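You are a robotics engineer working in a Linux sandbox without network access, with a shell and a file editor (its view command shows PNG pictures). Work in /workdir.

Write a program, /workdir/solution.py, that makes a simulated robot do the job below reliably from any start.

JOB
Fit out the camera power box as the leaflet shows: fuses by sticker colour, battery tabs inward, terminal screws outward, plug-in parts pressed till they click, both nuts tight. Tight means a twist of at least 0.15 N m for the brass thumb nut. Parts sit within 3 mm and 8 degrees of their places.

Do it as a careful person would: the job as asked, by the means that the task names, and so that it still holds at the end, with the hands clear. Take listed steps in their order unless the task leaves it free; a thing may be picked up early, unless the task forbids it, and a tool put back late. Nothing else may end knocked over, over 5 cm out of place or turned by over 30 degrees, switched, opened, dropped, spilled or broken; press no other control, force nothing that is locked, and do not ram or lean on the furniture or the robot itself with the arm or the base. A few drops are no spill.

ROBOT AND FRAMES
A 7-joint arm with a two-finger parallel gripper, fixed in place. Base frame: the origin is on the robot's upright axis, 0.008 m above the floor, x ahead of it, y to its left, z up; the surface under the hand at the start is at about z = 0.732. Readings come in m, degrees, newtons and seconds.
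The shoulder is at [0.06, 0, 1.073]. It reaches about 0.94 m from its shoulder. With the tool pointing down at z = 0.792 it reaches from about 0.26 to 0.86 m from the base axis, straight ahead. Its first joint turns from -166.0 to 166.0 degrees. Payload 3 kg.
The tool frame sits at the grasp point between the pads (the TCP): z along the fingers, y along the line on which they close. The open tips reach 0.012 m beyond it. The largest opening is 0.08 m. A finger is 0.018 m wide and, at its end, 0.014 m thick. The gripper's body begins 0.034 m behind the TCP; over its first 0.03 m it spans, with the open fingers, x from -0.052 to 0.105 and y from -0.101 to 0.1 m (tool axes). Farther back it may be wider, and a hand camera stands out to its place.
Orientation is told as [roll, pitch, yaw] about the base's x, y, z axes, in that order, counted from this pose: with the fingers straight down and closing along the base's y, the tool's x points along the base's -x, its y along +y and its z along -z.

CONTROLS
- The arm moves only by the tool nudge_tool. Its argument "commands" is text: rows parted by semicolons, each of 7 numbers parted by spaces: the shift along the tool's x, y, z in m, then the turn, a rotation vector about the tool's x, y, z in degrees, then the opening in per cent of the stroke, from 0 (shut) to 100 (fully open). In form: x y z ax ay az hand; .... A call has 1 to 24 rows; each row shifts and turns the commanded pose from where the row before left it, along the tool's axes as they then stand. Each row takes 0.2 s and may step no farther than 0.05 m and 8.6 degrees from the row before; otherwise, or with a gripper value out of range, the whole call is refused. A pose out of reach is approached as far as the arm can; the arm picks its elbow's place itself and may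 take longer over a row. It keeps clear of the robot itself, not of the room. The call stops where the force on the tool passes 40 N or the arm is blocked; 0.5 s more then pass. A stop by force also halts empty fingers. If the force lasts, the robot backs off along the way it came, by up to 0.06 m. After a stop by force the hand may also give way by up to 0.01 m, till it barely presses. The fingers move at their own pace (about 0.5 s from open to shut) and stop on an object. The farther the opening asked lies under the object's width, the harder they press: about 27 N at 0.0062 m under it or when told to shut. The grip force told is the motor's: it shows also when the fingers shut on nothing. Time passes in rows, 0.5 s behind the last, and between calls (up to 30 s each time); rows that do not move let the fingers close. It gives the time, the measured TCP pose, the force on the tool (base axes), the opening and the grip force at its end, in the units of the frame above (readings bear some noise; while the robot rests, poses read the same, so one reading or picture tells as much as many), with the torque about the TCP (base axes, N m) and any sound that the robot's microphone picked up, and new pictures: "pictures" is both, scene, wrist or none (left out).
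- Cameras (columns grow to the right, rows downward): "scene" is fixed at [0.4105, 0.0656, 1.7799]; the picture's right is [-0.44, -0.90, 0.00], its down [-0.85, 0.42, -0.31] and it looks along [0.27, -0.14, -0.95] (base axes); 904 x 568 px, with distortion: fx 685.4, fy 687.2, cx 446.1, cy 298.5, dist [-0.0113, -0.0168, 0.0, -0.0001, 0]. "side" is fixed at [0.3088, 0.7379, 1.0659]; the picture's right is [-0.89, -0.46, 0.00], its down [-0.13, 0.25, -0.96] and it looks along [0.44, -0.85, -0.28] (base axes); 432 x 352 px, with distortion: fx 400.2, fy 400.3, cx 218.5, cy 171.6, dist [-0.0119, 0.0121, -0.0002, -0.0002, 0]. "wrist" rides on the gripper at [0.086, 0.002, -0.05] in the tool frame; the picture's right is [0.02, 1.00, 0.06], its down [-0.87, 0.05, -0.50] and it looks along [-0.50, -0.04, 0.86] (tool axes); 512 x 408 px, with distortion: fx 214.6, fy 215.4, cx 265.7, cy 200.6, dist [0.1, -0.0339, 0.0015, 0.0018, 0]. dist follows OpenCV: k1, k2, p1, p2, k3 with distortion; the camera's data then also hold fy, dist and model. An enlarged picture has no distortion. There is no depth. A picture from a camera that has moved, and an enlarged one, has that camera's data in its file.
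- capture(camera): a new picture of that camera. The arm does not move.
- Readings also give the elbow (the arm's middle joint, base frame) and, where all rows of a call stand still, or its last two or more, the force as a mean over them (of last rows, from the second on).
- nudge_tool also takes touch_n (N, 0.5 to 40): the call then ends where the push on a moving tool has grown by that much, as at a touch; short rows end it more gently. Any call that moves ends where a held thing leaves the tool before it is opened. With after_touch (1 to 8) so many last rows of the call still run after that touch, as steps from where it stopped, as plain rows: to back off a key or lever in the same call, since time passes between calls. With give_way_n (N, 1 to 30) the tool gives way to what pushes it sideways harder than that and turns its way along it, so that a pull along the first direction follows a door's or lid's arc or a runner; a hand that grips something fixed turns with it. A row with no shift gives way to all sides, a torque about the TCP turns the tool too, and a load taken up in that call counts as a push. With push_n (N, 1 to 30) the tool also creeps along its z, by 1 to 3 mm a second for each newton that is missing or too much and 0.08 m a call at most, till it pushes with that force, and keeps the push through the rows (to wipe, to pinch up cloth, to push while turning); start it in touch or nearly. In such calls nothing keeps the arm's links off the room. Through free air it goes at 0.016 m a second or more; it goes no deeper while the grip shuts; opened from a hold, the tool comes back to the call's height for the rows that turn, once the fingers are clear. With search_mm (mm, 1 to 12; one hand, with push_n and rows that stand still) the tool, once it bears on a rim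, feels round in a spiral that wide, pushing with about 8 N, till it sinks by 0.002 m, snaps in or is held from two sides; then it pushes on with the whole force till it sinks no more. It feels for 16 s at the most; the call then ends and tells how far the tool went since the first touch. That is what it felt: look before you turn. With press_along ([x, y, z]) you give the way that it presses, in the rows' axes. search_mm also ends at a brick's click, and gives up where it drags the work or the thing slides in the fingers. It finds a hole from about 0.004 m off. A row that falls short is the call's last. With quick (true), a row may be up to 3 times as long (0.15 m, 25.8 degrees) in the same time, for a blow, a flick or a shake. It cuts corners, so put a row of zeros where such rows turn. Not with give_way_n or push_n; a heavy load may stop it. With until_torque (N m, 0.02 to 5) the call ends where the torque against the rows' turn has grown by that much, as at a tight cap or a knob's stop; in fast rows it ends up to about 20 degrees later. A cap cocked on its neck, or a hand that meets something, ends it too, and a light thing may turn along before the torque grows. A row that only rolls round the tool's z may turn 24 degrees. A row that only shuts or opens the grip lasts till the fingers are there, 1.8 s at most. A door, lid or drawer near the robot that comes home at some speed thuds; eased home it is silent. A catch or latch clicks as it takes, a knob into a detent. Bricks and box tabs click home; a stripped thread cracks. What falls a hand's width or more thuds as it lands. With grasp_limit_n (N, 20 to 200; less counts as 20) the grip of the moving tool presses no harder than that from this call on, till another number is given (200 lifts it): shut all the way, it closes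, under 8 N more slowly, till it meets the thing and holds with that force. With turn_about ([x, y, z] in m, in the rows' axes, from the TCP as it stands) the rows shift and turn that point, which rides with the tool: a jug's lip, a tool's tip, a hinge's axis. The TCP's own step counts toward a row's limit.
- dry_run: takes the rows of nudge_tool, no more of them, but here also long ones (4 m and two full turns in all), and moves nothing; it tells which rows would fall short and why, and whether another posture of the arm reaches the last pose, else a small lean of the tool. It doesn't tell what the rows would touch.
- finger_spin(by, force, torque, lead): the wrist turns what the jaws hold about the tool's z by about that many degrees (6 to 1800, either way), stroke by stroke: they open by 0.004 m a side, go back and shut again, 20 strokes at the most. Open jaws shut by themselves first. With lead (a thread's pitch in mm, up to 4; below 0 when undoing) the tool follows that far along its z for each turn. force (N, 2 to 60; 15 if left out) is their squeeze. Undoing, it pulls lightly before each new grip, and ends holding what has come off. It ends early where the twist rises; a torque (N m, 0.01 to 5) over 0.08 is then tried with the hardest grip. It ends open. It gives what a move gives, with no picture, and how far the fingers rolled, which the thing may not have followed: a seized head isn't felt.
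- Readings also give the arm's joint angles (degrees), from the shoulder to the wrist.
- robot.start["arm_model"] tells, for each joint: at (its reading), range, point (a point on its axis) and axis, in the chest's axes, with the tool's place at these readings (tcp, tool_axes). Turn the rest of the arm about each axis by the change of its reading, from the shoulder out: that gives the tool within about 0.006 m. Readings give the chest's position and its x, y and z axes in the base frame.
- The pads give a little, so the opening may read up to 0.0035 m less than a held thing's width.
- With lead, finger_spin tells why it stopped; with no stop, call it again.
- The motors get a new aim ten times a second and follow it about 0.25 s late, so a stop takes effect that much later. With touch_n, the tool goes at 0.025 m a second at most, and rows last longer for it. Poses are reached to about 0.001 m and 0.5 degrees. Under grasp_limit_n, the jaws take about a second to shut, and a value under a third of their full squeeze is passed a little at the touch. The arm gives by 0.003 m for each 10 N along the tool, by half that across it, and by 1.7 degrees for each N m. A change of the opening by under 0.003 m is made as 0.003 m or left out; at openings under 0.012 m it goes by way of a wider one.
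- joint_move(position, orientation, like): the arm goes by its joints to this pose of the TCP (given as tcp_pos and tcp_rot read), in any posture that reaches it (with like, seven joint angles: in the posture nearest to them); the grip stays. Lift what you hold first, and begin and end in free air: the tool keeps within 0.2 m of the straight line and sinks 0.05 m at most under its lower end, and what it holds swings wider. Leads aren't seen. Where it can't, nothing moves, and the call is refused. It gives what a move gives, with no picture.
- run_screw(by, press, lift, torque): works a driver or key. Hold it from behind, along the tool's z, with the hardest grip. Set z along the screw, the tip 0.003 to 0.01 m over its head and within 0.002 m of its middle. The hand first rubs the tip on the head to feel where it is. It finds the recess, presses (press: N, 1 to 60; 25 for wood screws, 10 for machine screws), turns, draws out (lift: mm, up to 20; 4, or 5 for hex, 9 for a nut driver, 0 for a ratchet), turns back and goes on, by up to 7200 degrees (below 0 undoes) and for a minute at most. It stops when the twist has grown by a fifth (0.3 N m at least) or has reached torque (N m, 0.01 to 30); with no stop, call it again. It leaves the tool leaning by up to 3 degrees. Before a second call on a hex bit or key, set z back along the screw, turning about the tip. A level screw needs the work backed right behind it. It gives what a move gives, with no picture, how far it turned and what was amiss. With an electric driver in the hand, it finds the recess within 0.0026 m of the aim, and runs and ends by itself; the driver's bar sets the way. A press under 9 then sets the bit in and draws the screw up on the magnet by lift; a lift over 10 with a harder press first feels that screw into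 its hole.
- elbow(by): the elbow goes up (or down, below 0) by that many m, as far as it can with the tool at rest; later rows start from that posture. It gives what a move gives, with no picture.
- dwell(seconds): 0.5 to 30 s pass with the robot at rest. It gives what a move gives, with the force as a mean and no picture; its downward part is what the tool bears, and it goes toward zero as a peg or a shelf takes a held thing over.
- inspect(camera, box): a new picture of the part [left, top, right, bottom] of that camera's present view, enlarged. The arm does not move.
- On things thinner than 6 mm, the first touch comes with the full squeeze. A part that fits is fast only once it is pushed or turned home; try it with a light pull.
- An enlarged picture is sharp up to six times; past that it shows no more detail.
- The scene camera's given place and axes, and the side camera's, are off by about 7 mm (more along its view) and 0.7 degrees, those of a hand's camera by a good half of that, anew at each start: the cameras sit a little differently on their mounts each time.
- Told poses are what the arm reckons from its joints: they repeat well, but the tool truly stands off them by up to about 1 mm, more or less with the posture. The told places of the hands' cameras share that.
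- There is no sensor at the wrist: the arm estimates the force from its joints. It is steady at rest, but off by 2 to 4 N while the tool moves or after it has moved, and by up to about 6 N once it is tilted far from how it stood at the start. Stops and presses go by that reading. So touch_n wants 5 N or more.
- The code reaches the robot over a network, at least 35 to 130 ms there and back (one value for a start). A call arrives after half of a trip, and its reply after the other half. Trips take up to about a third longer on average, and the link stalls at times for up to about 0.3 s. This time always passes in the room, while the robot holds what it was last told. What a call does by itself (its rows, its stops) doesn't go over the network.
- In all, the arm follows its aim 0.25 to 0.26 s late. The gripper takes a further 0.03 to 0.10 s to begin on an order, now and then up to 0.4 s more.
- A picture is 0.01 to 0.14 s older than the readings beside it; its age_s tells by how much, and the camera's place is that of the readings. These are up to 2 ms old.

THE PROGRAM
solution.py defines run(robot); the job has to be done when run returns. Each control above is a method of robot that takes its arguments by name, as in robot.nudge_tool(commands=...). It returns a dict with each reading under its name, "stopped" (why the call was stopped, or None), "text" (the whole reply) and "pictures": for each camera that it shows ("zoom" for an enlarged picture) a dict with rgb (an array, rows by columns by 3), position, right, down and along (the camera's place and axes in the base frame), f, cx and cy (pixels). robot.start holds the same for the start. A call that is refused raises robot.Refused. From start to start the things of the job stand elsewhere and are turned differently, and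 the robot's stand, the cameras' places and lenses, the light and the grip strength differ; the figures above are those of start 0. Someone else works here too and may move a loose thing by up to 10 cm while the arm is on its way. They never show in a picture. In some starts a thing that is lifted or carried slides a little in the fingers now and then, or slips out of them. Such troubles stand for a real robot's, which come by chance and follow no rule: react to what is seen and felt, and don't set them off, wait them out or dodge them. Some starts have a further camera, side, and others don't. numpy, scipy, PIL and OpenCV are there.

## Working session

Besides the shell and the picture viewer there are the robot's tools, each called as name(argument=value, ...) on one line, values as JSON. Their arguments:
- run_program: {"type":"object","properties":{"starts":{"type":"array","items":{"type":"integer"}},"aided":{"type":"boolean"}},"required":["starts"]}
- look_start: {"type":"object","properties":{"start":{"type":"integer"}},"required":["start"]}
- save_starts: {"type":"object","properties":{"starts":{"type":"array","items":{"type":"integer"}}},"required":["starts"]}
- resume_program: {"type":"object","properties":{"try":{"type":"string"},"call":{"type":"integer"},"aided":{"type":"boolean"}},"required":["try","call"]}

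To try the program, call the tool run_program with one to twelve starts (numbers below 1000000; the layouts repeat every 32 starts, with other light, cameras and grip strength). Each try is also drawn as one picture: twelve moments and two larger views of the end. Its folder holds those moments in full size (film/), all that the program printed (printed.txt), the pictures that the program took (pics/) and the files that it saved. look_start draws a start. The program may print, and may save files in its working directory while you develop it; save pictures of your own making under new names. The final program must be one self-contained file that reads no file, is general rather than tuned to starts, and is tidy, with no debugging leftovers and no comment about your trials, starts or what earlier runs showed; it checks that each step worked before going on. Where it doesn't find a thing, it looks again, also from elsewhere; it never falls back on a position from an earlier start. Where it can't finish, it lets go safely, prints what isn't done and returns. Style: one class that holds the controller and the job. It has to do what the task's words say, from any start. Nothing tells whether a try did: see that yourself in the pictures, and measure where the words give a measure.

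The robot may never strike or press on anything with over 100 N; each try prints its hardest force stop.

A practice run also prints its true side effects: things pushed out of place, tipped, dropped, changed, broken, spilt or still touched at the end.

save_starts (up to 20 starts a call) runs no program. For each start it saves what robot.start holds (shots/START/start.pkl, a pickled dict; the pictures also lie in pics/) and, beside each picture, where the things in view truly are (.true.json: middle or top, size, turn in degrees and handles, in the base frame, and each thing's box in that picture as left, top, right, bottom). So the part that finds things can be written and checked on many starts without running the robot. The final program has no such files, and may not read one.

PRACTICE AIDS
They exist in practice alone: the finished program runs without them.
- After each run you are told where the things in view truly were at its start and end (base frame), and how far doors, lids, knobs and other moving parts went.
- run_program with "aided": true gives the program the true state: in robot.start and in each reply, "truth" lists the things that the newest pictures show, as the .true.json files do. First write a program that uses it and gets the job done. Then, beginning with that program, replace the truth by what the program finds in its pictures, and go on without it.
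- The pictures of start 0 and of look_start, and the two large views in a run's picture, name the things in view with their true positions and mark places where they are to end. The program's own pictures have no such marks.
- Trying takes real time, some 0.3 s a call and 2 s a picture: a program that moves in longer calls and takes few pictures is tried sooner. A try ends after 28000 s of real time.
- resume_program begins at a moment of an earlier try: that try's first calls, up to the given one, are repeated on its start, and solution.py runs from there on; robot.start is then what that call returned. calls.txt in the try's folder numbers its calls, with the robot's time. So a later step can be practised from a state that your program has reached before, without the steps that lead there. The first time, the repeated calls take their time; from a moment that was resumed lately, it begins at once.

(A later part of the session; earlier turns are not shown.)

```bash
cd /workdir && wc -l s/* && cat s/00_head.py s/05_kit.py
```

```text
  341 s/00_head.py
  152 s/05_kit.py
  187 s/10_control.py
  110 s/20_box.py
  124 s/30_parts.py
  105 s/40_search.py
  154 s/50_plan.py
  119 s/60_handle.py
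  147 s/80_job.py
    3 s/99_tail.py
   81 s/x_debug.py
   53 s/x_gather.py
   17 s/x_hand.py
   13 s/x_spy.py
   16 s/x_t.py
 1622 total
"""Fits out the camera power box.

Lengths are in mm, angles in degrees, and poses are 4 x 4 matrices in the base frame.
The box frame has its origin in the middle of the sticker row on top of the board, x to the
right and y to the back. Sizes are nominal; the kit's true scale is measured at run time.
"""
import itertools
from collections import Counter
from dataclasses import dataclass
from types import SimpleNamespace as Record

import cv2
import numpy as np
from scipy.optimize import least_squares
from scipy.spatial import cKDTree
from scipy.spatial.transform import Rotation

X, Y, Z = np.eye(3)
DOWN = np.diag([-1.0, 1.0, -1.0])
SHOULDER = np.array([60.0, 0.0, 1073.0])
CORNERS = np.array(list(itertools.product((-1.0, 1.0), repeat=3)))
PAD = np.array([(x, 0, z) for x in np.linspace(-8.25, 8.25, 16) for z in np.linspace(-6.5, 11.5, 17)])


# ------------------------------------------------------------------------------ geometry

def norm(v):
    return np.linalg.norm(v, axis=-1)


def unit(v):
    return v / np.maximum(norm(v), 1e-9)[..., None]


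def rot(vector):
    return Rotation.from_rotvec(np.array(vector, float), degrees=True).as_matrix()


def rotvec(matrix):
    return Rotation.from_matrix(np.array(matrix[..., :3, :3])).as_rotvec(degrees=True)


def angle(a, b):
    return np.degrees(np.arccos(np.clip(np.sum(unit(a) * unit(b), -1), -1, 1)))


def bearing(v):
    return np.degrees(np.arctan2(v[..., 1], v[..., 0]))


def swing(a, b):
    """The rotation vector of the shortest turn from direction a to direction b."""
    return unit(np.cross(a, b)) * angle(a, b)[..., None]


def pose(place=(0, 0, 0), axes=np.eye(3)):
    place = np.asarray(place, float)
    result = np.zeros(np.broadcast_shapes(place.shape[:-1], axes.shape[:-2]) + (4, 4))
    result[..., :3, :3], result[..., :3, 3], result[..., 3, 3] = axes[..., :3, :3], place, 1
    return result


def inv(frame):
    return np.linalg.inv(frame)


def apply(frame, points):
    return np.asarray(points, float) @ frame[:3, :3].T + frame[:3, 3]


def shifted(frame, by):
    return pose(frame[..., :3, 3] + by, frame)


def upmost(frames):
    """Of a pose's six axis directions, the one that points highest."""
    axes = frames[..., :3, :3].swapaxes(-1, -2)
    axis = np.take_along_axis(axes, np.abs(axes[..., 2]).argmax(-1)[..., None, None], -2)[..., 0, :]
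    return axis * np.sign(axis[..., 2:])


def levelled(frames):
    return pose(frames[..., :3, 3], rot(swing(upmost(frames), Z)) @ frames[..., :3, :3])


def tool_axes(yaw, tilt=0.0, roll=0.0):
    """Fingers down, camera toward -x at yaw 0; a positive tilt raises the camera."""
    return rot(Z * yaw) @ DOWN @ rot(Y * tilt) @ rot(X * roll)


def heading(frame):
    """A tool pose's lean, and its yaw counted within the range of the last joint."""
    lean = swing(-Z, frame[..., :3, 2])
    yaw = bearing(-np.einsum('...ij,...j->...i', rot(-lean), frame[..., :3, 0]))
    lowest = bearing(frame[..., :3, 3] - SHOULDER) - 135
    return lean, (yaw - lowest) % 360 + lowest


def between(start, end, step=45.0, turn=8.0):
    """Tool poses on the straight way from start to end."""
    (lean0, yaw0), (lean1, yaw1) = heading(start), heading(end)
    shift = end[:3, 3] - start[:3, 3]
    turning = np.hypot(yaw1 - yaw0, 1.3 * norm(lean1 - lean0))
    count = int(np.ceil(max(1, norm(shift) / step, turning / turn)))
    while True:
        t = np.linspace(0, 1, count + 1)[:, None]
        axes = rot(lean0 + t * (lean1 - lean0)) @ rot(Z * (yaw0 + t * (yaw1 - yaw0))) @ DOWN
        if norm(rotvec(inv(axes[:-1]) @ axes[1:])).max() < 1.05 * turn:
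            return pose(start[:3, 3] + t * shift, axes)[1:]
        count += 1


def reachable(frames, passing=False):
    """Whether the arm takes these tool poses: with its elbow up, unless it is only passing through."""
    along = frames[..., :3, 2]
    flange = frames[..., :3, 3] - 207 * along - SHOULDER
    outward = forearm = unit(flange * (1, 1, 0))
    upright = angle(along, -Z) < 7
    for _ in range(4):
        leading = np.where(upright[..., None], outward, forearm)
        offset = unit(leading - along * np.sum(leading * along, -1)[..., None])
        wrist = flange - 88 * offset
        span = norm(wrist)
        bend = np.arccos(np.clip((span ** 2 + 392.8 ** 2 - 326.6 ** 2) / (2 * span * 392.8), -1, 1))
        slope = (np.arcsin(wrist[..., 2] / span) - bend - np.radians(12.1))[..., None]
        forearm = unit(wrist * (1, 1, 0)) * np.cos(slope) + Z * np.sin(slope)
    last_joint = bearing(-np.einsum('...ji,...j->...i', frames[..., :3, :3], offset))
    in_range = np.abs((last_joint + 135) % 360 - 180) < 155
    bent = (angle(forearm, along) > np.where(span > 680, 7, 18)) & (np.sum(offset * outward, -1) > 0.1)
    return span < 714 if passing else (span < 710) & (norm(wrist[..., :2]) > 170) & in_range & (upright | bent)


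# A set of blocks is an array (n, 3, 5): three axes, the centre and the half sizes of each.

def block(x, y, width, depth, bottom, top):
    centre, half = (x, y, (top + bottom) / 2), (width / 2, depth / 2, (top - bottom) / 2)
    return np.column_stack([np.eye(3), centre, half])[None]


def frame_blocks(x, y, width, depth, bottom, top, wall):
    """The four walls of a socket or tray with these outer sizes."""
    return join([block(x + s * (width - wall) / 2, y, wall, depth, bottom, top) for s in (-1, 1)]
                + [block(x, y + s * (depth - wall) / 2, width, wall, bottom, top) for s in (-1, 1)])


def join(sets):
    return np.concatenate([np.zeros((0, 3, 5))] + list(sets))


def scaled(blocks, scale):
    return blocks * (1, 1, 1, scale, scale)


def moved(frames, blocks):
    """The blocks carried by one pose, or by each of several."""
    frames = frames[..., None, :, :]
    result = frames[..., :3, :3] @ blocks
    result[..., 3] += frames[..., :3, 3]
    result[..., 4] = blocks[..., 4]
    return result


def corners(blocks):
    points = np.einsum('nij,cj,nj->nci', blocks[..., :3], CORNERS, blocks[..., 4]) + blocks[:, None, :, 3]
    return points.reshape(-1, 3)


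def bounds(blocks):
    reach = np.einsum('nij,nj->in', np.abs(blocks[..., :3]), blocks[..., 4])
    return np.ascontiguousarray(blocks[..., 3].T - reach), np.ascontiguousarray(blocks[..., 3].T + reach)


def clearance(bodies, obstacles, enough=10.0):
    """The gap from each block in bodies to the nearest obstacle, negative where they overlap."""
    flat = bodies.reshape(-1, 3, 5)
    result = np.full(len(flat), enough)
    (low, high), (bottom, top) = bounds(flat), bounds(obstacles)
    bottom, top = bottom.T - enough, top.T + enough
    nearby = ((low.min(1, initial=1e9) < top) & (high.max(1, initial=-1e9) > bottom)).all(1)
    for other, start, end in zip(obstacles[nearby], bottom[nearby, :, None], top[nearby, :, None]):
        near = np.flatnonzero(((low < end) & (high > start)).all(0))
        centre, half, size = (flat[near, :, 3] - other[:, 3]) @ other[:, :3], flat[near, :, 4], other[:, 4]
        axes = flat[near, :, :3].swapaxes(1, 2) @ other[:, :3]
        gap = (np.abs(centre) - size - np.einsum('nk,nki->ni', half, np.abs(axes))).max(1)
        close = gap < result[near]
        if close.any():
            near, centre, half, axes, gap = near[close], centre[close], half[close], axes[close], gap[close]
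            ways = np.concatenate([axes] + [unit(np.cross(axes, e + 1e-5)) for e in np.eye(3)], 1)
            extent = np.einsum('nwk,nk->nw', np.abs(ways @ axes.swapaxes(1, 2)), half) + np.abs(ways) @ size
            gap = np.maximum(gap, (np.abs(np.einsum('nwi,ni->nw', ways, centre)) - extent).max(1))
            result[near] = np.minimum(result[near], gap)
    return result.reshape(bodies.shape[:-2])


def hidden(points, eye, blocks):
    """Whether a block stands between each point and the eye."""
    start = np.einsum('bij,pbi->pbj', blocks[..., :3], points[:, None] - blocks[..., 3])
    way = np.einsum('bij,pi->pbj', blocks[..., :3], eye - points) + 1e-9
    reach = np.sign(way) * (blocks[..., 4] - 0.05)
    enter, leave = ((-reach - start) / way).max(-1), ((reach - start) / way).min(-1)
    return ((enter < leave) & (leave > 0) & (enter < 1)).any(-1)


def hand_blocks(opening):
    """The gripper in the tool frame: finger tips, finger stems, body, bracket, wrist and camera."""
    tips = [block(0, s * (opening / 2 + 7), 17.5, 14, -7, 12) for s in (-1, 1)]
    stems = [block(0, s * (opening / 2 + 16), 21, 22, -34, -9) for s in (-1, 1)]
    body = [block(0, 0, 44, 196, -50, -34), block(0, 0, 62, 204, -105, -50), block(-40, 0, 24, 32, -88, -45),
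            block(0, 0, 110, 110, -260, -105), moved(pose((90.5, 0, -66.5), rot(Y * -34)), block(0, 0, 27, 40, -14, 14))]
    return join(tips + stems + body)


# A set of edges is an array (n, 4, 3): a point, the edge's direction and the normals of its two faces.

def rectangle(x, y, width, depth):
    return np.array([(-1, -1), (1, -1), (1, 1), (-1, 1)]) * (width / 2, depth / 2) + (x, y)


def circle(x, y, radius, count=24):
    turn = np.arange(count) * 2 * np.pi / count
    return np.column_stack([np.cos(turn), np.sin(turn)]) * radius / np.cos(np.pi / count) + (x, y)


def line_edges(start, end, normals, spacing):
    count = max(1, round(norm(end - start) / spacing))
    return np.array([[start + (end - start) * (i + 0.7) / (count + 0.4), unit(end - start), *normals]
                     for i in range(count)])


def outline_edges(outline, height, spacing, face=Z):
    points = np.column_stack([outline, np.full(len(outline), float(height))])
    return np.concatenate([line_edges(a, b, (face, unit(np.cross(b - a, Z))), spacing)
                           for a, b in zip(points, np.roll(points, -1, 0))])


def block_edges(blocks, spacing):
    edges = []
    for centre, half in zip(blocks[..., 3], blocks[..., 4]):
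        for (a, b, c), i, j in itertools.product(((X, Y, Z), (Y, Z, X), (Z, X, Y)), (-1, 1), (-1, 1)):
            if half @ a > 1:
                middle = centre + (i * b + j * c) * half
                edges.append(line_edges(middle - a * half, middle + a * half, (i * b, j * c), spacing))
    return np.concatenate(edges)


# ------------------------------------------------------------------------------ pictures

def project(view, points):
    local = apply(inv(view.eye), points)
    return local[..., :2] / np.maximum(local[..., 2:], 1) * view.f + view.centre


def rays(view, pixels):
    flat = (np.asarray(pixels, float) - view.centre) / view.f
    return unit(np.concatenate([flat, np.ones_like(flat[..., :1])], -1) @ view.eye[:3, :3].T)


def on_level(view, pixels, height):
    way = rays(view, pixels)
    return view.eye[:3, 3] + way * (height - view.eye[2, 3]) / np.minimum(way[..., 2:], -0.05)


def in_picture(view, pixels, margin=3):
    return ((pixels > margin) & (pixels < np.array(view.rgb.shape[1::-1]) - 1 - margin)).all(-1)


def sample(image, pixels):
    pixels = np.clip(np.rint(pixels), 0, np.array(image.shape[1::-1]) - 1).astype(int)
    return image[pixels[..., 1], pixels[..., 0]]


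def silhouette(view, blocks, margin=0.0):
    mask = np.zeros(view.rgb.shape[:2], np.uint8)
    for outline in project(view, corners(blocks + (0, 0, 0, 0, margin))).clip(-9000, 9000).reshape(-1, 8, 2):
        cv2.fillConvexPoly(mask, cv2.convexHull(np.rint(outline).astype(np.int32)), 1)
    return mask > 0


def blobs(view, mask, height):
    """The patches of a mask, measured as if they lay at this height."""
    found = []
    for contour in cv2.findContours(mask.astype(np.uint8), cv2.RETR_EXTERNAL, cv2.CHAIN_APPROX_SIMPLE)[0]:
        if cv2.contourArea(contour) >= 12:
            hull = on_level(view, cv2.convexHull(contour)[:, 0], height)[:, :2].astype(np.float32)
            moments = cv2.moments(hull)
            centre = np.array([moments['m10'] / moments['m00'], moments['m01'] / moments['m00'], height])
            found.append(Record(centre=centre, area=moments['m00'], hull=hull, sides=sorted(cv2.minAreaRect(hull)[1]),
                                whole=in_picture(view, contour[:, 0], 1).all()))
    return found


def edge_keys(pixels, normals, weight):
    """Search keys that bring edges together which are near each other and run alike."""
    twice = 2 * np.arctan2(normals[:, 1], normals[:, 0])
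    return np.column_stack([pixels, weight * np.cos(twice), weight * np.sin(twice)])


def find_edges(view):
    """Index the picture's edge points, leaving out grain, soft shadows and small dots."""
    def direction(tensor, blur):
        xx, xy, yy = cv2.split(cv2.GaussianBlur(tensor, (0, 0), blur))
        return np.arctan2(2 * xy, xx - yy) / 2, np.hypot(2 * xy, xx - yy) / (xx + yy + 1e-6)

    image = cv2.GaussianBlur(view.rgb.astype(np.float32), (0, 0), 0.9)
    gx, gy = cv2.Scharr(image, -1, 1, 0) / 32, cv2.Scharr(image, -1, 0, 1) / 32
    tensor = np.dstack([np.einsum('ijk,ijk->ij', a, b) for a, b in ((gx, gx), (gx, gy), (gy, gy))])
    strength = np.sqrt(tensor[..., 0] + tensor[..., 2])
    turn, straightness = direction(tensor, 1.2)[0], direction(tensor, 3.0)[1]
    nx, ny = np.cos(turn), np.sin(turn)
    rows, columns = np.indices(turn.shape, np.float32)
    ahead, behind = (cv2.remap(strength, columns + s * nx, rows + s * ny, cv2.INTER_LINEAR) for s in (1, -1))
    shading = cv2.morphologyEx(cv2.blur(strength, (3, 3)), cv2.MORPH_OPEN, np.ones((9, 9), np.uint8))
    keep = (strength > np.maximum(ahead, behind)) & (straightness > 0.55)
    keep &= strength > np.minimum(1.6 * shading, 8) + max(0.6, np.median(strength))
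    offset = (ahead - behind)[keep] / (2 * (2 * strength - ahead - behind)[keep] + 1e-6)
    normals = np.column_stack([nx[keep], ny[keep]])
    view.points = np.column_stack([columns[keep], rows[keep]]) + normals * offset[:, None]
    view.points, normals = np.vstack([view.points, (-1e4, -1e4)]), np.vstack([normals, (1, 0)])
    view.tree = cKDTree(edge_keys(view.points, normals, 14))


def match_edges(view, frames, edges):
    """Pair a model's edges, in each of several poses, with the nearest edges in the picture."""
    if not hasattr(view, 'tree'):
        find_edges(view)
    local = inv(view.eye) @ frames
    point, along, first, second = np.einsum('hij,nkj->khni', local[:, :3, :3], edges, optimize=True)
    point = point + local[:, None, :3, 3]
    facing = [np.sum(normal * unit(point), -1) < -0.03 for normal in (first, second)]
    size = np.maximum(point[..., 2], 1) / view.f
    pixels = point[..., :2] / size[..., None] + view.centre
    across = np.cross(point, along)
    across /= np.maximum(norm(across[..., :2]), 1e-9)[..., None]
    shown = (facing[0] | facing[1]) & in_picture(view, pixels)
    distance, nearest = np.zeros(shown.shape), np.zeros(shown.shape, int)
    distance[shown], nearest[shown] = view.tree.query(edge_keys(pixels[shown], across[shown], 14), eps=0.3)
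    target = view.points[nearest]
    weight = shown * np.where(facing[0] & facing[1], 0.4, 1.0) * norm(np.cross(unit(point), along))
    return Record(weight=weight, target=target, normal=across[..., :2], across=across @ view.eye[:3, :3].T,
                  error=np.sum((target - pixels) * across[..., :2], -1) * size, distance=distance, size=size)


def refine(views, frames, edges, tolerances, free=np.eye(6)):
    """Pull each pose onto the pictures' edges. The columns of free are the allowed shifts and turns."""
    damping = np.diag(np.repeat([0.02, 0.02 * np.mean(edges[:, 0] ** 2)], 3))
    for tolerance in tolerances:
        arms = edges[:, 0] @ frames[:, :3, :3].swapaxes(1, 2)
        matrix, pull = damping, 0
        for view in views:
            match = match_edges(view, frames, edges)
            slopes = np.concatenate([match.across, np.cross(arms, match.across)], -1)
            weighted = (slopes * (match.weight / (1 + (match.distance / tolerance) ** 2) ** 2)[..., None]).swapaxes(1, 2)
            matrix, pull = matrix + weighted @ slopes, pull + weighted @ match.error[..., None]
        step = np.linalg.solve(free.T @ matrix @ free, free.T @ pull)[..., 0] @ free.T
        frames = pose(frames[:, :3, 3] + step[:, :3], rot(np.degrees(step[:, 3:])) @ frames[:, :3, :3])
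    return frames


def edge_support(views, frames, edges, covers=None, tolerance=3.5):
    """The share of a model's edges that the pictures bear out; covers lists the blocks that may hide them."""
    found, expected = 0, 2.0
    for view in views:
        match = match_edges(view, frames, edges)
        for weight, frame, blocks in zip(match.weight, frames, covers or ()):
            weight[hidden(apply(frame, edges[:, 0]), view.eye[:3, 3], join([blocks, view.fingers]))] = 0
        found = found + np.sum(match.weight * np.exp(-(match.distance / tolerance) ** 2), 1)
        expected = expected + match.weight.sum(1)
    return found / expected


def best_distinct(frames, scores, count):
    chosen = []
    for frame in frames[np.argsort(-scores)]:
        if all(norm(frame[:3, 3] - other[:3, 3]) > 1 or np.abs(frame[:3, :3].T @ other[:3, :3]).max(0).min() < 0.99
               for other in chosen):
            chosen.append(frame)
            if len(chosen) == count:
                break
    return np.array(chosen)


# ------------------------------------------------------------------------------ the kit

COLUMNS = (np.arange(6) - 2.5) * 34.0
TABLE, MAT, FLOOR, RIM, STUD_TOP = -23.8, -13.8, -10.4, 14.3, 61.5
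STUDS = ((51.0, 95.3), (173.0, 95.3))
MAT_AREA, BOX_AREA, BOARD = (40.5, 41.5, 835, 327), (37.5, 43, 320, 199), (36.9, -2.55, 289.55, 91.95)
STICKER = (24.26, 14.21)

# Sockets and holders as x, y, outer width, outer depth and the height of the rim.
SOCKETS = {
    'supply': [(-48.0, 95.2, 107.0, 57.0, -2.3)],
    'battery': [(112.0, 95.4, 104.35, 50.5, 1.7)],
    'relay': [(152.0, -1.6, 32.8, 32.8, 7.7)],
    'fuse': [(x, 21.55, 10.0, 23.5, 9.6) for x in COLUMNS],
    'terminal': [(x, -22.5, 19.0, 12.9, 8.7) for x in COLUMNS],
    'fuse holder': [(-159.8 - 36.95 * i, 23.6, 10.6, 23.8, -5.9) for i in range(6)],
    'terminal holder': [(-159.8 - 36.95 * i, -56.3, 21.5, 15.6, -5.2) for i in range(6)],
}

# The middles of the wide pictures that cover the mat and the table round it.
SURVEY = ((310, 80), (300, -90), (30, 30), (30, -170), (-260, -120), (-260, 90))
OUTSKIRTS = ((-480, 60), (-460, -200), (-150, -280), (220, -280), (500, -180))

# Where to try a part that does not go in at once, along its own x and y.
TRIALS = ((0, 0), (0, 1.2), (0, -1.2), (1.2, 0), (-1.2, 0), (1, 1), (-1, -1), (1, -1), (-1, 1), (0, 2.4), (0, -2.4))
NUT_TORQUE = 0.25

FLIPS = rot([(0, 0, 0), (0, 0, 180), (180, 0, 0), (0, 180, 0)])
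CUBE_TURNS = Rotation.create_group('O').as_matrix()


@dataclass(eq=False)
class Part:
    kind: Record
    frame: np.ndarray
    blocks: np.ndarray
    fitted: bool
    set_out: int = 0


def spins(count):
    return rot(np.arange(count)[:, None] * Z * 360 / count)


def part_kind(name, colour, scale, blocks, alike, turns=FLIPS, marks=(), edges=None, details=()):
    """A part, upright about the middle of its first block.

    turns leave that block as it is, alike leave the whole part as it is, and marks (colour, point,
    normal) tell the turns apart.
    """
    blocks = join(blocks)
    spacing = blocks[0, :, 4].max() / 3.5
    core = block_edges(blocks[:1], 1.7 * spacing) if edges is None else edges
    hull = corners(blocks) if edges is None else np.concatenate([edges, *details])[:, 0]
    edges = np.concatenate([block_edges(blocks, 0.7 * spacing) if edges is None else edges, *details])
    half = blocks[0, :, 4] * (0.5 if name == 'nut' else 0.75)
    spots = np.array([(corner * np.where(axis, blocks[0, :, 4], half), corner * axis)
                      for corner in CORNERS for axis in np.eye(3)])
    sizes = np.array([[scale], [1], [1], [1]])
    return Record(name=name, shape=name.split()[-1], colour=colour, blocks=scaled(blocks, scale), alike=pose(axes=alike),
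                  turns=pose(axes=turns), core=core * sizes, edges=edges * sizes, spots=spots * sizes[:2],
                  marks=[(mark[0], np.array([mark[1:]], float) * sizes[:2]) for mark in marks],
                  hull=hull * scale, half=blocks[0, :, 4] * scale, large=blocks[0, 0, 4] > 30)


def kit(scale):
    fuse = [block(0, 0, 17.9, 3.8, -6.25, 6.25), block(0, 0, 18.9, 4.8, 4.65, 6.25),
            block(-4.6, 0, 4.9, 0.7, -12.45, -6.25), block(4.6, 0, 4.9, 0.7, -12.45, -6.25)]
    holes = [outline_edges(circle(x, 0, 3.9, 8), 4 * s, 9, s * Z) for x in (-61, 61) for s in (-1, 1)]
    nut_rims = [outline_edges(circle(0, 0, 12), 5 * s, 9, s * Z) for s in (-1, 1)]
    nut_details = [outline_edges(circle(0, 0, radius, 12), z, 9, np.sign(z) * Z)
                   for radius, z in ((3.3, 5), (3.3, -10.5), (7, -10.5))]
    kinds = [
        part_kind('supply', 'grey', scale, [block(0, 0, 99.5, 50.4, -14.7, 14.7)], spins(2),
                  marks=[('ink', (x, y, 14.7), Z) for x in (-39, 0, 39) for y in (-13, 0, 13)]),
        part_kind('battery', 'black', scale, [block(0, 0, 96.4, 42.6, -25.8, 25.8)], spins(1),
                  marks=[(colour, (s * x, -15, 25.8), Z) for colour, s in (('red', -1), ('blue', 1)) for x in (34.5, 44.5)]),
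        part_kind('strap', 'grey', scale, [block(0, 0, 144, 19.5, -4, 4)], FLIPS, details=holes),
        part_kind('nut', 'amber', scale, [block(0, 0, 23.4, 23.4, -5, 5), block(0, 0, 11, 11, -10.5, -5)], spins(12),
                  turns=FLIPS[::2], edges=np.concatenate(nut_rims), details=nut_details),
        part_kind('relay', 'amber', scale, [block(0, 0, 25.6, 25.6, -13.8, 13.8)], spins(4), turns=CUBE_TURNS,
                  marks=[('ink', turn @ (7.6, 0, 13.8), Z) for turn in spins(4)]),
        part_kind('terminal', 'green', scale, [block(0, 0, 15.2, 14.6, -7.35, 7.35), block(0, 0, 13.7, 7.5, -15.3, -7.35)],
                  spins(1), turns=CUBE_TURNS, marks=[('not green', (x, -7.5, 0), -Y) for x in (-3.6, 3.6)]),
    ] + [part_kind(f'{name} fuse', colour, scale, fuse, spins(2))
         for name, colour in (('orange', 'amber'), ('red', 'red'), ('purple', 'purple'))]
    return {kind.name: kind for kind in kinds}


def inner_points(kind, frames):
    return (CORNERS * kind.half * (0.6, 0.4, 0.4)) @ frames[:, :3, :3].swapaxes(1, 2) + frames[:, None, :3, 3]


def fixture_blocks():
    """Table, mat, box, sockets, holders, studs and the strap's rails."""
    blocks = [block(0, 0, 3000, 2000, TABLE - 60, TABLE), block(*MAT_AREA, TABLE - 20, MAT),
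              block(*BOX_AREA, TABLE, FLOOR), frame_blocks(*BOX_AREA, TABLE, RIM, 3.5),
              block(*BOARD, TABLE, 0)]
    blocks += [frame_blocks(x, y, width, depth, MAT, top, 1.5)
               for sockets in SOCKETS.values() for x, y, width, depth, top in sockets]
    blocks += [join([block(x, y, 10, 10, FLOOR, 40.4), block(x, y, 6, 6, 40.4, STUD_TOP)]) for x, y in STUDS]
    blocks += [block(x, 7, 9, 46, MAT, MAT + 8) for x in (286, 376)]
    return join(blocks)


def keep_out_blocks():
    """Room for the leaflet, the bin, the wall and a shelf on it."""
    return join([moved(pose((30, 210, TABLE), rot(X * 60)), block(0, 160, 560, 320, -10, 0)),
                 block(668, 205, 400, 410, TABLE, 90), block(0, 450, 3000, 100, TABLE, 800),
                 block(0, 250, 3000, 500, 550, 800)])
```

```bash
cd /workdir && cat s/10_control.py s/20_box.py s/30_parts.py
```

```text
class PowerBoxFitter:
    """The arm's controller and the job. A step that goes wrong raises RuntimeError and is tried anew."""

    def __init__(self, robot):
        self.robot = robot
        self.sounds = ''
        self.read(robot.start)
        self.aim, self.opening = self.tool.copy(), 80.0
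        self.mount = inv(self.tool) @ self.camera_pose(robot.start['pictures']['wrist'])
        self.lens = robot.start['pictures']['wrist']
        self.mount_error = np.eye(4)
        self.box, self.scale = None, 0.97
        self.cast = np.zeros(3, np.float32)
        self.fixtures = self.keep_out = join([])
        self.kinds, self.stickers, self.steps, self.parts = {}, [], [], []
        self.held = None
        self.mishaps = []

    # -------------------------------------------------------------------------- controller

    def read(self, reply):
        axes = Rotation.from_euler('xyz', reply['tcp_rot'], degrees=True).as_matrix() @ DOWN
        self.tool = pose(np.array(reply['tcp_pos']) * 1000, axes)
        self.gap, self.force = reply['finger_gap'] * 1000, np.array(reply['force'])
        self.joints = reply['joint angles']
        self.sounds += ' '.join(line for line in reply.get('text', '').splitlines() if 'heard' in line)
        return reply

    def follow(self, path, **options):
        """Take the tool through these poses; returns why it stopped early, or None."""
        stopped = None
        for first in range(0, len(path), 24):
            poses = np.array([self.aim, *path[first:first + 24]])
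            steps = inv(poses[:-1]) @ poses[1:]
            rows = np.column_stack([steps[:, :3, 3] / 1000, rotvec(steps), np.full(len(steps), self.opening / 0.8)])
            commands = '; '.join(' '.join(f'{value:.6f}' for value in row) for row in rows)
            stopped = self.read(self.robot.nudge_tool(commands=commands, **options))['stopped']
            self.aim = self.tool.copy() if stopped else poses[-1]
            if self.held and (self.gap < 1.5 or 'left the tool' in (stopped or '')):
                self.lose_hold()
            if stopped:
                break
        return stopped

    def note_lag(self):
        """Count from where the arm really is, so that the next move makes up for its lag."""
        lag = inv(self.aim) @ self.tool
        self.aim = self.aim @ pose(0.7 * lag[:3, 3], rot(0.4 * rotvec(lag)))

    def run_path(self, path):
        stopped = self.follow(path)
        if stopped:
            self.mishaps.append(path[-1])
            raise RuntimeError(f'a move was {stopped}')
        self.note_lag()

    def move(self, target, step=45.0):
        self.run_path(between(self.aim, target, step))

    def creep(self, target, step=3.0, touch=7.0):
        """Move slowly till the target or a touch; returns the distance that is left."""
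        self.follow(between(self.aim, target, step), touch_n=touch)
        return norm(target[:3, 3] - self.tool[:3, 3])

    def line_up(self, target, tolerance=0.3):
        """Come down through free air to a pose and stand right on it."""
        self.travel(target)
        if self.creep(target, 4.5) > 3:
            self.mishaps.append(target)
            raise RuntimeError('the hand met something on its way down')
        for _ in range(3):
            self.note_lag()
            if norm((self.tool - target)[:2, 3]) < tolerance and norm(rotvec(inv(target) @ self.tool)) < 1.5 * tolerance:
                return
            self.follow([target])

    def set_fingers(self, opening):
        self.opening = float(np.clip(opening, 0, 80))
        self.follow([self.aim])

    def loose_parts(self):
        return [part for part in self.parts if not part.fitted]

    def obstacles(self, but=()):
        return join([self.fixtures] + [part.blocks for part in self.parts if part not in but])

    def headroom(self, tools):
        """How far the hand and its load are from all that is known, and from wherever a loose part could lie."""
        bodies = hand_blocks(max(self.gap, self.opening))
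        if self.held:
            bodies = join([bodies, moved(self.held.frame, self.held.kind.blocks)])
        level = 780.0
        if self.box is not None:
            waiting = [np.ptp(step.kind.hull[:, 2]) for step in self.steps if not step.done]
            level = self.in_box(0, 0, MAT)[2] + max(waiting, default=0)
        obstacles = join([self.obstacles(), self.keep_out, block(0, 0, 4000, 4000, 0, level)])
        return clearance(moved(tools, bodies), obstacles, 12.0).min(-1)

    def above(self, tool):
        tools = shifted(tool, np.arange(0, 200, 3)[:, None] * Z)
        return tools[self.headroom(tools).argmax()]

    def route(self, start, end):
        """The corners of the lowest clear way between two clear poses."""
        middle = between(start, end, 8, 4)
        middle = middle[len(middle) // 2]
        outward = (middle[:3, 3] - SHOULDER) * (1, 1, 0)
        middle = shifted(middle, unit(outward) * 560 - outward)
        routes = [[end]]
        low, high = sorted((start[2, 3], end[2, 3]))
        for height in (*(high + np.array([0, 15, 35, 60, 100, 150])), (low + high) / 2, low):
            first, via, last = (shifted(tool, Z * (height - tool[2, 3])) for tool in (start, middle, end))
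            routes += [[first, last, end], [first, via, last, end]]
        for route in routes:
            tools = np.concatenate([between(a, b, 8, 4) for a, b in zip([start] + route, route)])
            if reachable(tools, passing=True)[len(tools) // 10:].all() and self.headroom(tools).min() > 8:
                return route
        raise RuntimeError('no clear way was found')

    def rise(self):
        clear = self.above(self.aim)
        if clear[2, 3] > self.aim[2, 3] + 1:
            self.move(clear, 12)

    def travel(self, target):
        """Rise clear of things and go to the target, or to the first clear pose above it."""
        start = self.above(self.aim)
        path = list(between(self.aim, start, 12))
        for corner in self.route(start, self.above(target)):
            if not np.allclose(corner, path[-1]):
                path += [*between(path[-1], corner, 30 if corner[2, 3] < path[-1][2, 3] - 1 else 45), corner]
        self.run_path(path)

    # -------------------------------------------------------------------------- camera

    @staticmethod
    def camera_pose(picture):
        axes = np.column_stack([picture['right'], picture['down'], picture['along']])
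        return pose(np.array(picture['position']) * 1000, Rotation.from_matrix(axes).as_matrix())

    def photograph(self, point, width):
        """An enlarged wrist picture that shows about this width around the point."""
        lens = self.lens
        local = apply(inv(self.tool @ self.mount @ self.mount_error), point)
        matrix = np.array([[lens['f'], 0, lens['cx']], [0, lens.get('fy', lens['f']), lens['cy']], [0, 0, 1]])
        distortion = np.array(lens.get('dist', np.zeros(5)), float)
        middle = cv2.projectPoints(local[None], np.zeros(3), np.zeros(3), matrix, distortion)[0].ravel()
        size = np.array(lens['rgb'].shape[1::-1], float)
        half = size / 2 * np.clip(width * lens['f'] / local[2] / size[0], 1 / 6, 0.95)
        middle = np.clip(middle, half, size - half)
        window = [float(value) for value in (*(middle - half), *(middle + half))]
        picture = self.robot.inspect(camera='wrist', box=window)['pictures']['zoom']
        told = self.camera_pose(picture)
        return Record(rgb=np.asarray(picture['rgb']), f=picture['f'], centre=np.array([picture['cx'], picture['cy']]),
                      told=told, eye=told @ self.mount_error, fingers=moved(self.tool, hand_blocks(self.gap)[:4]))

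    def viewpoint(self, point, distance, axes, sideways=0.0, forward=22.0):
        """The tool pose from which the camera sees the point clear of the fingers."""
        local = self.mount[:3, 3] + distance * rot(Y * -forward) @ rot(X * sideways) @ Z
        return pose(point - axes @ local, axes)

    def look_at(self, point, distance, width, sides=(-18, 18), attempt=0):
        """Pictures of the point from these sides; later attempts stand elsewhere."""
        ahead = bearing(point - SHOULDER) + (0, 70, -70, 170)[attempt % 4]
        choices = np.array([[self.viewpoint(point, distance + farther, tool_axes(ahead + yaw, tilt), side, forward)
                             for side in sides]
                            for tilt, forward, farther in ((5, 22, 0), (15, 22, 20), (0, 25, 5), (0, 35, 20), (0, 35, 60),
                                                           (-10, 35, 35), (-20, 35, 60), (-30, 35, 110))
                            for yaw in (0, 35, -35, 70, -70, -170)])
        choices = choices[reachable(choices).all(1)]
        choices = choices[(self.headroom(choices) > 11).all(1)]
        if not len(choices):
            return []
        around = self.obstacles()
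        blocked = [sum(hidden(point[None] + 6 * Z, (tool @ self.mount)[:3, 3], around)[0] for tool in tools)
                   for tools in choices]
        views = []
        for tool in sorted(choices[np.argmin(blocked)], key=lambda tool: norm((tool - self.aim)[:3, 3])):
            self.travel(tool)
            if abs(self.joints[2]) > 25 and not views:
                self.read(self.robot.elbow(by=0.3))
                self.aim = self.tool.copy()
                self.move(tool)
            views.append(self.photograph(point, width))
        return views

    # -------------------------------------------------------------------------- the box

    def in_box(self, x, y, z):
        return apply(self.box, np.stack(np.broadcast_arrays(x, y, z), -1) * self.scale)

    def on_site(self, blocks):
        return moved(self.box, scaled(blocks, self.scale))

    @staticmethod
    def board_in(view, height):
        red, green, blue = cv2.split(cv2.GaussianBlur(view.rgb.astype(np.float32), (0, 0), 1))
        mask = ((blue > 1.6 * red + 10) & (blue > 1.15 * green)).astype(np.uint8)
        mask = cv2.morphologyEx(mask, cv2.MORPH_CLOSE, np.ones((5, 5), np.uint8))
        found = [b for b in blobs(view, mask, height) if 5000 < b.area < 45000 and norm(b.centre[:2]) < 900]
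        return max(found, key=lambda b: b.area, default=None)

    @staticmethod
    def stickers_in(view, height):
        red, green, blue = cv2.split(cv2.GaussianBlur(view.rgb.astype(np.float32), (0, 0), 0.7))
        mask = (np.maximum(red, blue) > 1.35 * np.minimum(green, blue) + 8) & (red > green)
        return [b.centre for b in blobs(view, mask, height) if b.whole and 170 < b.area < 480 and b.sides[1] < 32]

    def find_box(self):
        """Sweep the table for the blue board and take the box's rough pose from the six stickers on it."""
        height = 760.0
        ahead = float(np.clip(bearing(self.tool[:3, 3] - SHOULDER), -30, 45))
        for turn in (0, 35, -35, 70, -70, 15, -15):
            point = SHOULDER * X + rot(Z * (ahead + turn)) @ X * 560 + Z * height
            self.travel(self.viewpoint(point, 340, tool_axes(ahead + turn), forward=28))
            board = self.board_in(self.photograph(point, 900), height)
            for tilt in (0, -12) if board else ():
                self.travel(self.viewpoint(board.centre, 290, tool_axes(bearing(board.centre - SHOULDER), tilt), 0, 28))
                view = self.photograph(board.centre, 430)
                board = self.board_in(view, height) or board
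                row = np.array([s for s in self.stickers_in(view, height)
                                if cv2.pointPolygonTest(board.hull, (s[0], s[1]), True) > 15])
                if len(row) == 6:
                    middle = row.mean(0)
                    right = np.linalg.svd(row - middle)[2][0]
                    right *= np.sign(right @ (board.centre - middle))
                    self.box = pose(middle, rot(Z * bearing(right)))
                    return view
        raise RuntimeError('the box was not found')

    def adjust(self, sightings):
        """Fit the box's pose, its scale and the camera's seat to (view, box points, pixels, normals)."""
        def errors(values):
            self.box, self.scale = pose(values[:3], rot(Z * values[3])), values[4] / 100
            self.mount_error = pose(values[5:8], rot(values[8:]))
            found = [(values[4:] - (97, 0, 0, 0, 0, 0, 0)) / (6, 8, 8, 10, 0.8, 0.8, 0.8)]
            for view, points, pixels, normals in sightings:
                view.eye = view.told @ self.mount_error
                found.append(np.sum((project(view, self.in_box(*points.T)) - pixels) * normals, -1))
            return np.concatenate(found)

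        guess = np.r_[self.box[:3, 3], bearing(self.box[:3, 0]), self.scale * 100,
                      self.mount_error[:3, 3], rotvec(self.mount_error)]
        left = errors(least_squares(errors, guess, loss='soft_l1', f_scale=0.5).x)
        self.fixtures, self.keep_out = self.on_site(fixture_blocks()), self.on_site(keep_out_blocks())
        return np.median(np.abs(left))

    def sticker_sightings(self, view):
        centres = self.in_box(COLUMNS, 0, 0)
        for sticker in self.stickers_in(view, self.box[2, 3]):
            column = np.argmin(norm(centres - sticker))
            if norm(centres[column] - sticker) < 15:
                yield view, np.array([X * COLUMNS[column]] * 2), project(view, sticker), np.eye(2)

    def measure_box(self):
        """Look at the board from all round, to place the box and to learn how the camera sits on the hand."""
        views = [self.find_box()]
        sightings = list(self.sticker_sightings(views[0]))
        self.adjust(sightings)
        for yaw, tilt, roll, distance, sideways, forward in (
                (-80, 0, 0, 200, 22, 12), (-40, -10, 0, 320, -22, 38), (0, 0, -15, 230, 20, 38), (0, 25, 0, 160, 0, 20),
                (0, 0, 15, 230, -20, 4), (45, 0, 0, 320, 22, 4), (90, 0, 0, 180, -22, 25), (170, 0, 0, 200, 0, 10),
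                (170, 30, 0, 280, 15, 35)):
            point, axes = self.in_box(20, 0, 0), tool_axes(bearing(self.box[:3, 3] - SHOULDER) + yaw, tilt, roll)
            target = self.viewpoint(point, distance, axes, sideways, forward)
            if reachable(target) and self.headroom(shifted(target, -20 * Z)) > 11:
                self.travel(target)
                views.append(self.photograph(point, 320))
                sightings += self.sticker_sightings(views[-1])
                self.adjust(sightings)
        outlines = [(x, 0, *STICKER, 0) for x in COLUMNS] + SOCKETS['terminal'] + SOCKETS['battery'] + [(*BOARD, -0.4)]
        edges = np.concatenate([outline_edges(rectangle(*shape), z, 4 if shape[2] < 30 else 9) for *shape, z in outlines])
        for tolerance in (5, 4, 3, 2.5, 2.5):
            sightings = []
            for view in views:
                match = match_edges(view, self.box[None], edges * [[self.scale], [1], [1], [1]])
                good = (match.weight[0] > 0) & (match.distance[0] < tolerance)
                good &= ~hidden(self.in_box(*edges[:, 0].T) + 0.8 * Z, view.eye[:3, 3], join([self.fixtures, view.fingers]))
                sightings.append((view, edges[good, 0], match.target[0, good], match.normal[0, good]))
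            error = self.adjust(sightings)
        if error > 0.6:
            raise RuntimeError('the pictures of the box do not agree')
        self.kinds = kit(self.scale)
        self.read_colours(views[0])

    def read_colours(self, view):
        """Take the light's colour cast from the mat in front of the box, then read the stickers."""
        pixels = project(view, self.in_box(np.linspace(-100, 170, 60), np.array([[-75], [-85], [-95]]), MAT))
        mat = np.log(np.median(sample(view.rgb, pixels), (0, 1)) + 8)
        self.cast = (mat - mat[1] - (-0.29, 0, -0.08)).astype(np.float32)
        fuses = [kind for kind in self.kinds.values() if kind.shape == 'fuse']
        self.stickers = []
        for x in COLUMNS:
            pixels = project(view, self.in_box(x + np.linspace(-10, 10, 11), np.linspace(-5, 5, 7)[:, None], 0))
            self.stickers.append(max(fuses, key=lambda kind: sample(self.colour_mask(view, kind.colour), pixels).sum()))

    # -------------------------------------------------------------------------- seeing the parts

    def colour_mask(self, view, colour):
        if not hasattr(view, 'masks'):
            logs = np.log(cv2.GaussianBlur(view.rgb.astype(np.float32), (0, 0), 1) + 8) - self.cast
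            red, blue, light = logs[..., 0] - logs[..., 1], logs[..., 2] - logs[..., 1], logs.mean(-1)
            around = cv2.morphologyEx(light, cv2.MORPH_CLOSE, np.ones((17, 17), np.uint8))
            is_red = (red > 0.35 + 0.4 * np.abs(blue)) & (blue < 0.4 * red)
            is_green = (red + blue < -0.58) & (red < -0.3) & (blue < -0.18)
            view.masks = {
                'red': is_red, 'green': is_green, 'not green': ~is_green,
                'amber': (blue < -0.3) & (red > -0.1) & ~is_red,
                'purple': (blue > 0.25) & (red > 0.08) & (blue > 0.6 * red),
                'blue': (blue > 0.2) & (red < 0),
                'grey': (np.abs(red) < 0.2) & (np.abs(blue) < 0.25),
                'black': light < np.percentile(light[::4, ::4], 70) - 0.3,
                'ink': light < around - 0.25,
            }
        return view.masks[colour]

    def unexplained(self, view, colour, margin=0.5, also=()):
        """Where the colour shows apart from the known parts and these further blocks."""
        known = [part.blocks for part in self.parts if part.kind.colour == colour or part.kind.shape == 'battery']
        mask = self.colour_mask(view, colour) & ~silhouette(view, join([*known, *also]), margin)
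        return cv2.morphologyEx(mask.astype(np.uint8), cv2.MORPH_OPEN, np.ones((3, 3)))

    def spots_seen(self, views, frame, spots, colour, covers):
        """For each spot that faces a camera, whether it has this colour."""
        seen = []
        for view in views:
            points, eye = apply(frame, spots[:, 0]), view.eye[:3, 3]
            pixels = project(view, points)
            shown = (angle(spots[:, 1] @ frame[:3, :3].T, eye - points) < 77) & in_picture(view, pixels)
            shown &= ~hidden(points, eye, join([covers, view.fingers]))
            seen += list(sample(self.colour_mask(view, colour), pixels[shown]))
        return np.array(seen, float)

    def rate(self, views, kind, frames, around):
        """How well each pose of the part agrees with the pictures in edges, colour and marks."""
        covers = [join([around, moved(frame, kind.blocks * (1, 1, 1, 1, 0.7 if kind.shape == 'nut' else 1))])
                  for frame in frames]
        scores = edge_support(views, frames, kind.edges, covers)
        for i, frame in enumerate(frames):
            if scores[i] > 0.25:
                spots = kind.spots
                if kind.colour == 'grey' or kind.shape == 'nut':
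                    spots = spots[spots[:, 1] @ frame[2, :3] > 0.55]
                coloured = self.spots_seen(views, frame, spots, kind.colour, covers[i])
                scores[i] *= min(1, 1.25 * (1 + coloured.sum()) / (1 + len(coloured)))
                marks = np.concatenate([[0.5]] + [self.spots_seen(views, frame, spot, colour, covers[i])
                                                  for colour, spot in kind.marks])
                scores[i] *= 0.75 + 0.5 * marks.mean()
            else:
                scores[i] = 0
        return scores

    def guesses_by_colour(self, views, kind, point):
        """Poses of all attitudes where the part's colour lies thickest in every view."""
        steps = np.arange(-18, 19, 2.0)
        heights = np.arange(self.in_box(0, 0, TABLE)[2] + 2, point[2] + 35, 2)
        grid = np.stack(np.meshgrid(point[0] + steps, point[1] + steps, heights), -1).reshape(-1, 3)
        depth = 1
        for view in views:
            mask = self.unexplained(view, kind.colour)
            cv2.fillPoly(mask, [c for c in cv2.findContours(mask, cv2.RETR_LIST, cv2.CHAIN_APPROX_SIMPLE)[0]
                                if cv2.contourArea(c) < 2500], 1)
            depth = depth * sample(cv2.distanceTransform(np.pad(mask[1:-1, 1:-1], 1), cv2.DIST_L2, 3), project(view, grid))
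        places, least = [], max(4, 0.3 * depth.max())
        while len(places) < 4 and depth.max() > least:
            places.append(grid[depth.argmax()])
            depth[norm(grid - places[-1]) < 9] = 0
        faces = rot([(0, 0, 0)] if len(kind.turns) == 24 else [(0, 0, 0), (90, 0, 0), (0, 90, 0)])
        leans = rot([(0, 0, 0), (35, 0, 0), (-35, 0, 0), (0, 35, 0), (0, -35, 0)])
        yaws = spins(20)[:5 if len(kind.turns) == 24 else 10]
        axes = (yaws[:, None, None] @ leans[:, None] @ faces).reshape(-1, 3, 3)
        return pose(np.reshape(places, (-1, 1, 3)), axes).reshape(-1, 4, 4)

    def guesses_by_lines(self, views, kind):
        """Poses, upright or on its side, in which a straight line in a picture is a long top edge of the part."""
        guesses = []
        for view in views:
            lines = [cv2.createLineSegmentDetector().detect(channel)[0] for channel in cv2.split(view.rgb)[:2]]
            lines = np.concatenate([np.zeros((0, 1, 4))] + [found for found in lines if found is not None])
            for level, roll in ((TABLE, 0), (MAT + 3, 0), (RIM - 10, 0), (MAT - 3, 90)):
                length, width, height = np.abs(rot(X * roll) @ kind.half)
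                ends = on_level(view, lines.reshape(-1, 2, 2), self.in_box(0, 0, level)[2] + 2 * height)
                share = norm(ends[:, 1] - ends[:, 0]) / (2 * length)
                for start, end in ends[(share > 0.45) & (share < 1.15)]:
                    frame = pose((start + end) / 2, rot(Z * bearing(end - start)))
                    spare = length - norm(end - start) / 2
                    guesses += [frame @ pose((x, side * width, -height), rot(X * roll))
                                for side in (-1, 1) for x in ((-spare, spare) if spare > 4 else (0,))]
        guesses = np.reshape(guesses, (-1, 4, 4))
        inner = inner_points(kind, guesses)
        share = np.mean([sample(self.colour_mask(view, kind.colour), project(view, inner)) for view in views], (0, 2))
        guesses = guesses[share > 0.6]
        return guesses[np.abs(clearance(moved(guesses, kind.blocks), self.obstacles(), 15.0)[:, 0]) < 12]

    def locate(self, views, kind, point, hints=()):
        """The part's best pose near a point and its score; it has to rest on something without sinking into it."""
        guesses = self.guesses_by_lines(views, kind) if kind.large else self.guesses_by_colour(views, kind, point)
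        if not len(guesses) + len(hints):
            return None, 0
        frames = refine(views, np.array([*guesses, *hints]), kind.core, (30, 20, 12))
        near = norm((frames[:, :3, 3] - point)[:, :2]) < (100 if kind.large else 22)
        frames = frames[np.argsort(-edge_support(views, frames, kind.core) * near)[:min(80, max(1, near.sum()))]]
        frames = refine(views, frames, kind.core, (10, 6, 4))
        nudges = pose(np.vstack([np.zeros(3)] + [np.eye(3) * length for length in (-6, -3, -1.2, 1.2, 3, 6)]))
        for _ in range(2):
            frames = best_distinct(frames, edge_support(views, frames, kind.core), 4)
            frames = np.concatenate([frames, (levelled(frames)[:, None] @ nudges).reshape(-1, 4, 4), frames[0] @ nudges])
            frames = refine(views, frames, kind.core, (10, 6, 4, 3))
        frames = best_distinct(frames, edge_support(views, frames, kind.core), 4 if len(kind.turns) > 4 else 10)
        frames = refine(views, (frames[:, None] @ kind.turns).reshape(-1, 4, 4), kind.edges, (7, 4, 3))
        around = self.obstacles()
        bodies, is_stud = moved(frames, kind.blocks), around[:, :2, 4].max(1) < 4
        sunk = -clearance(bodies, around[~is_stud]).min(1)
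        frames = frames[(clearance(bodies, around).min(1) < 1.8) & (sunk < (5 if kind.shape == 'nut' else 2))]
        if not len(frames):
            return None, 0
        around = around[clearance(around, moved(frames, kind.blocks[:1])[:, 0], 60.0) < 60]
        scores = self.rate(views, kind, frames, around)
        return frames[scores.argmax()], scores.max()
```

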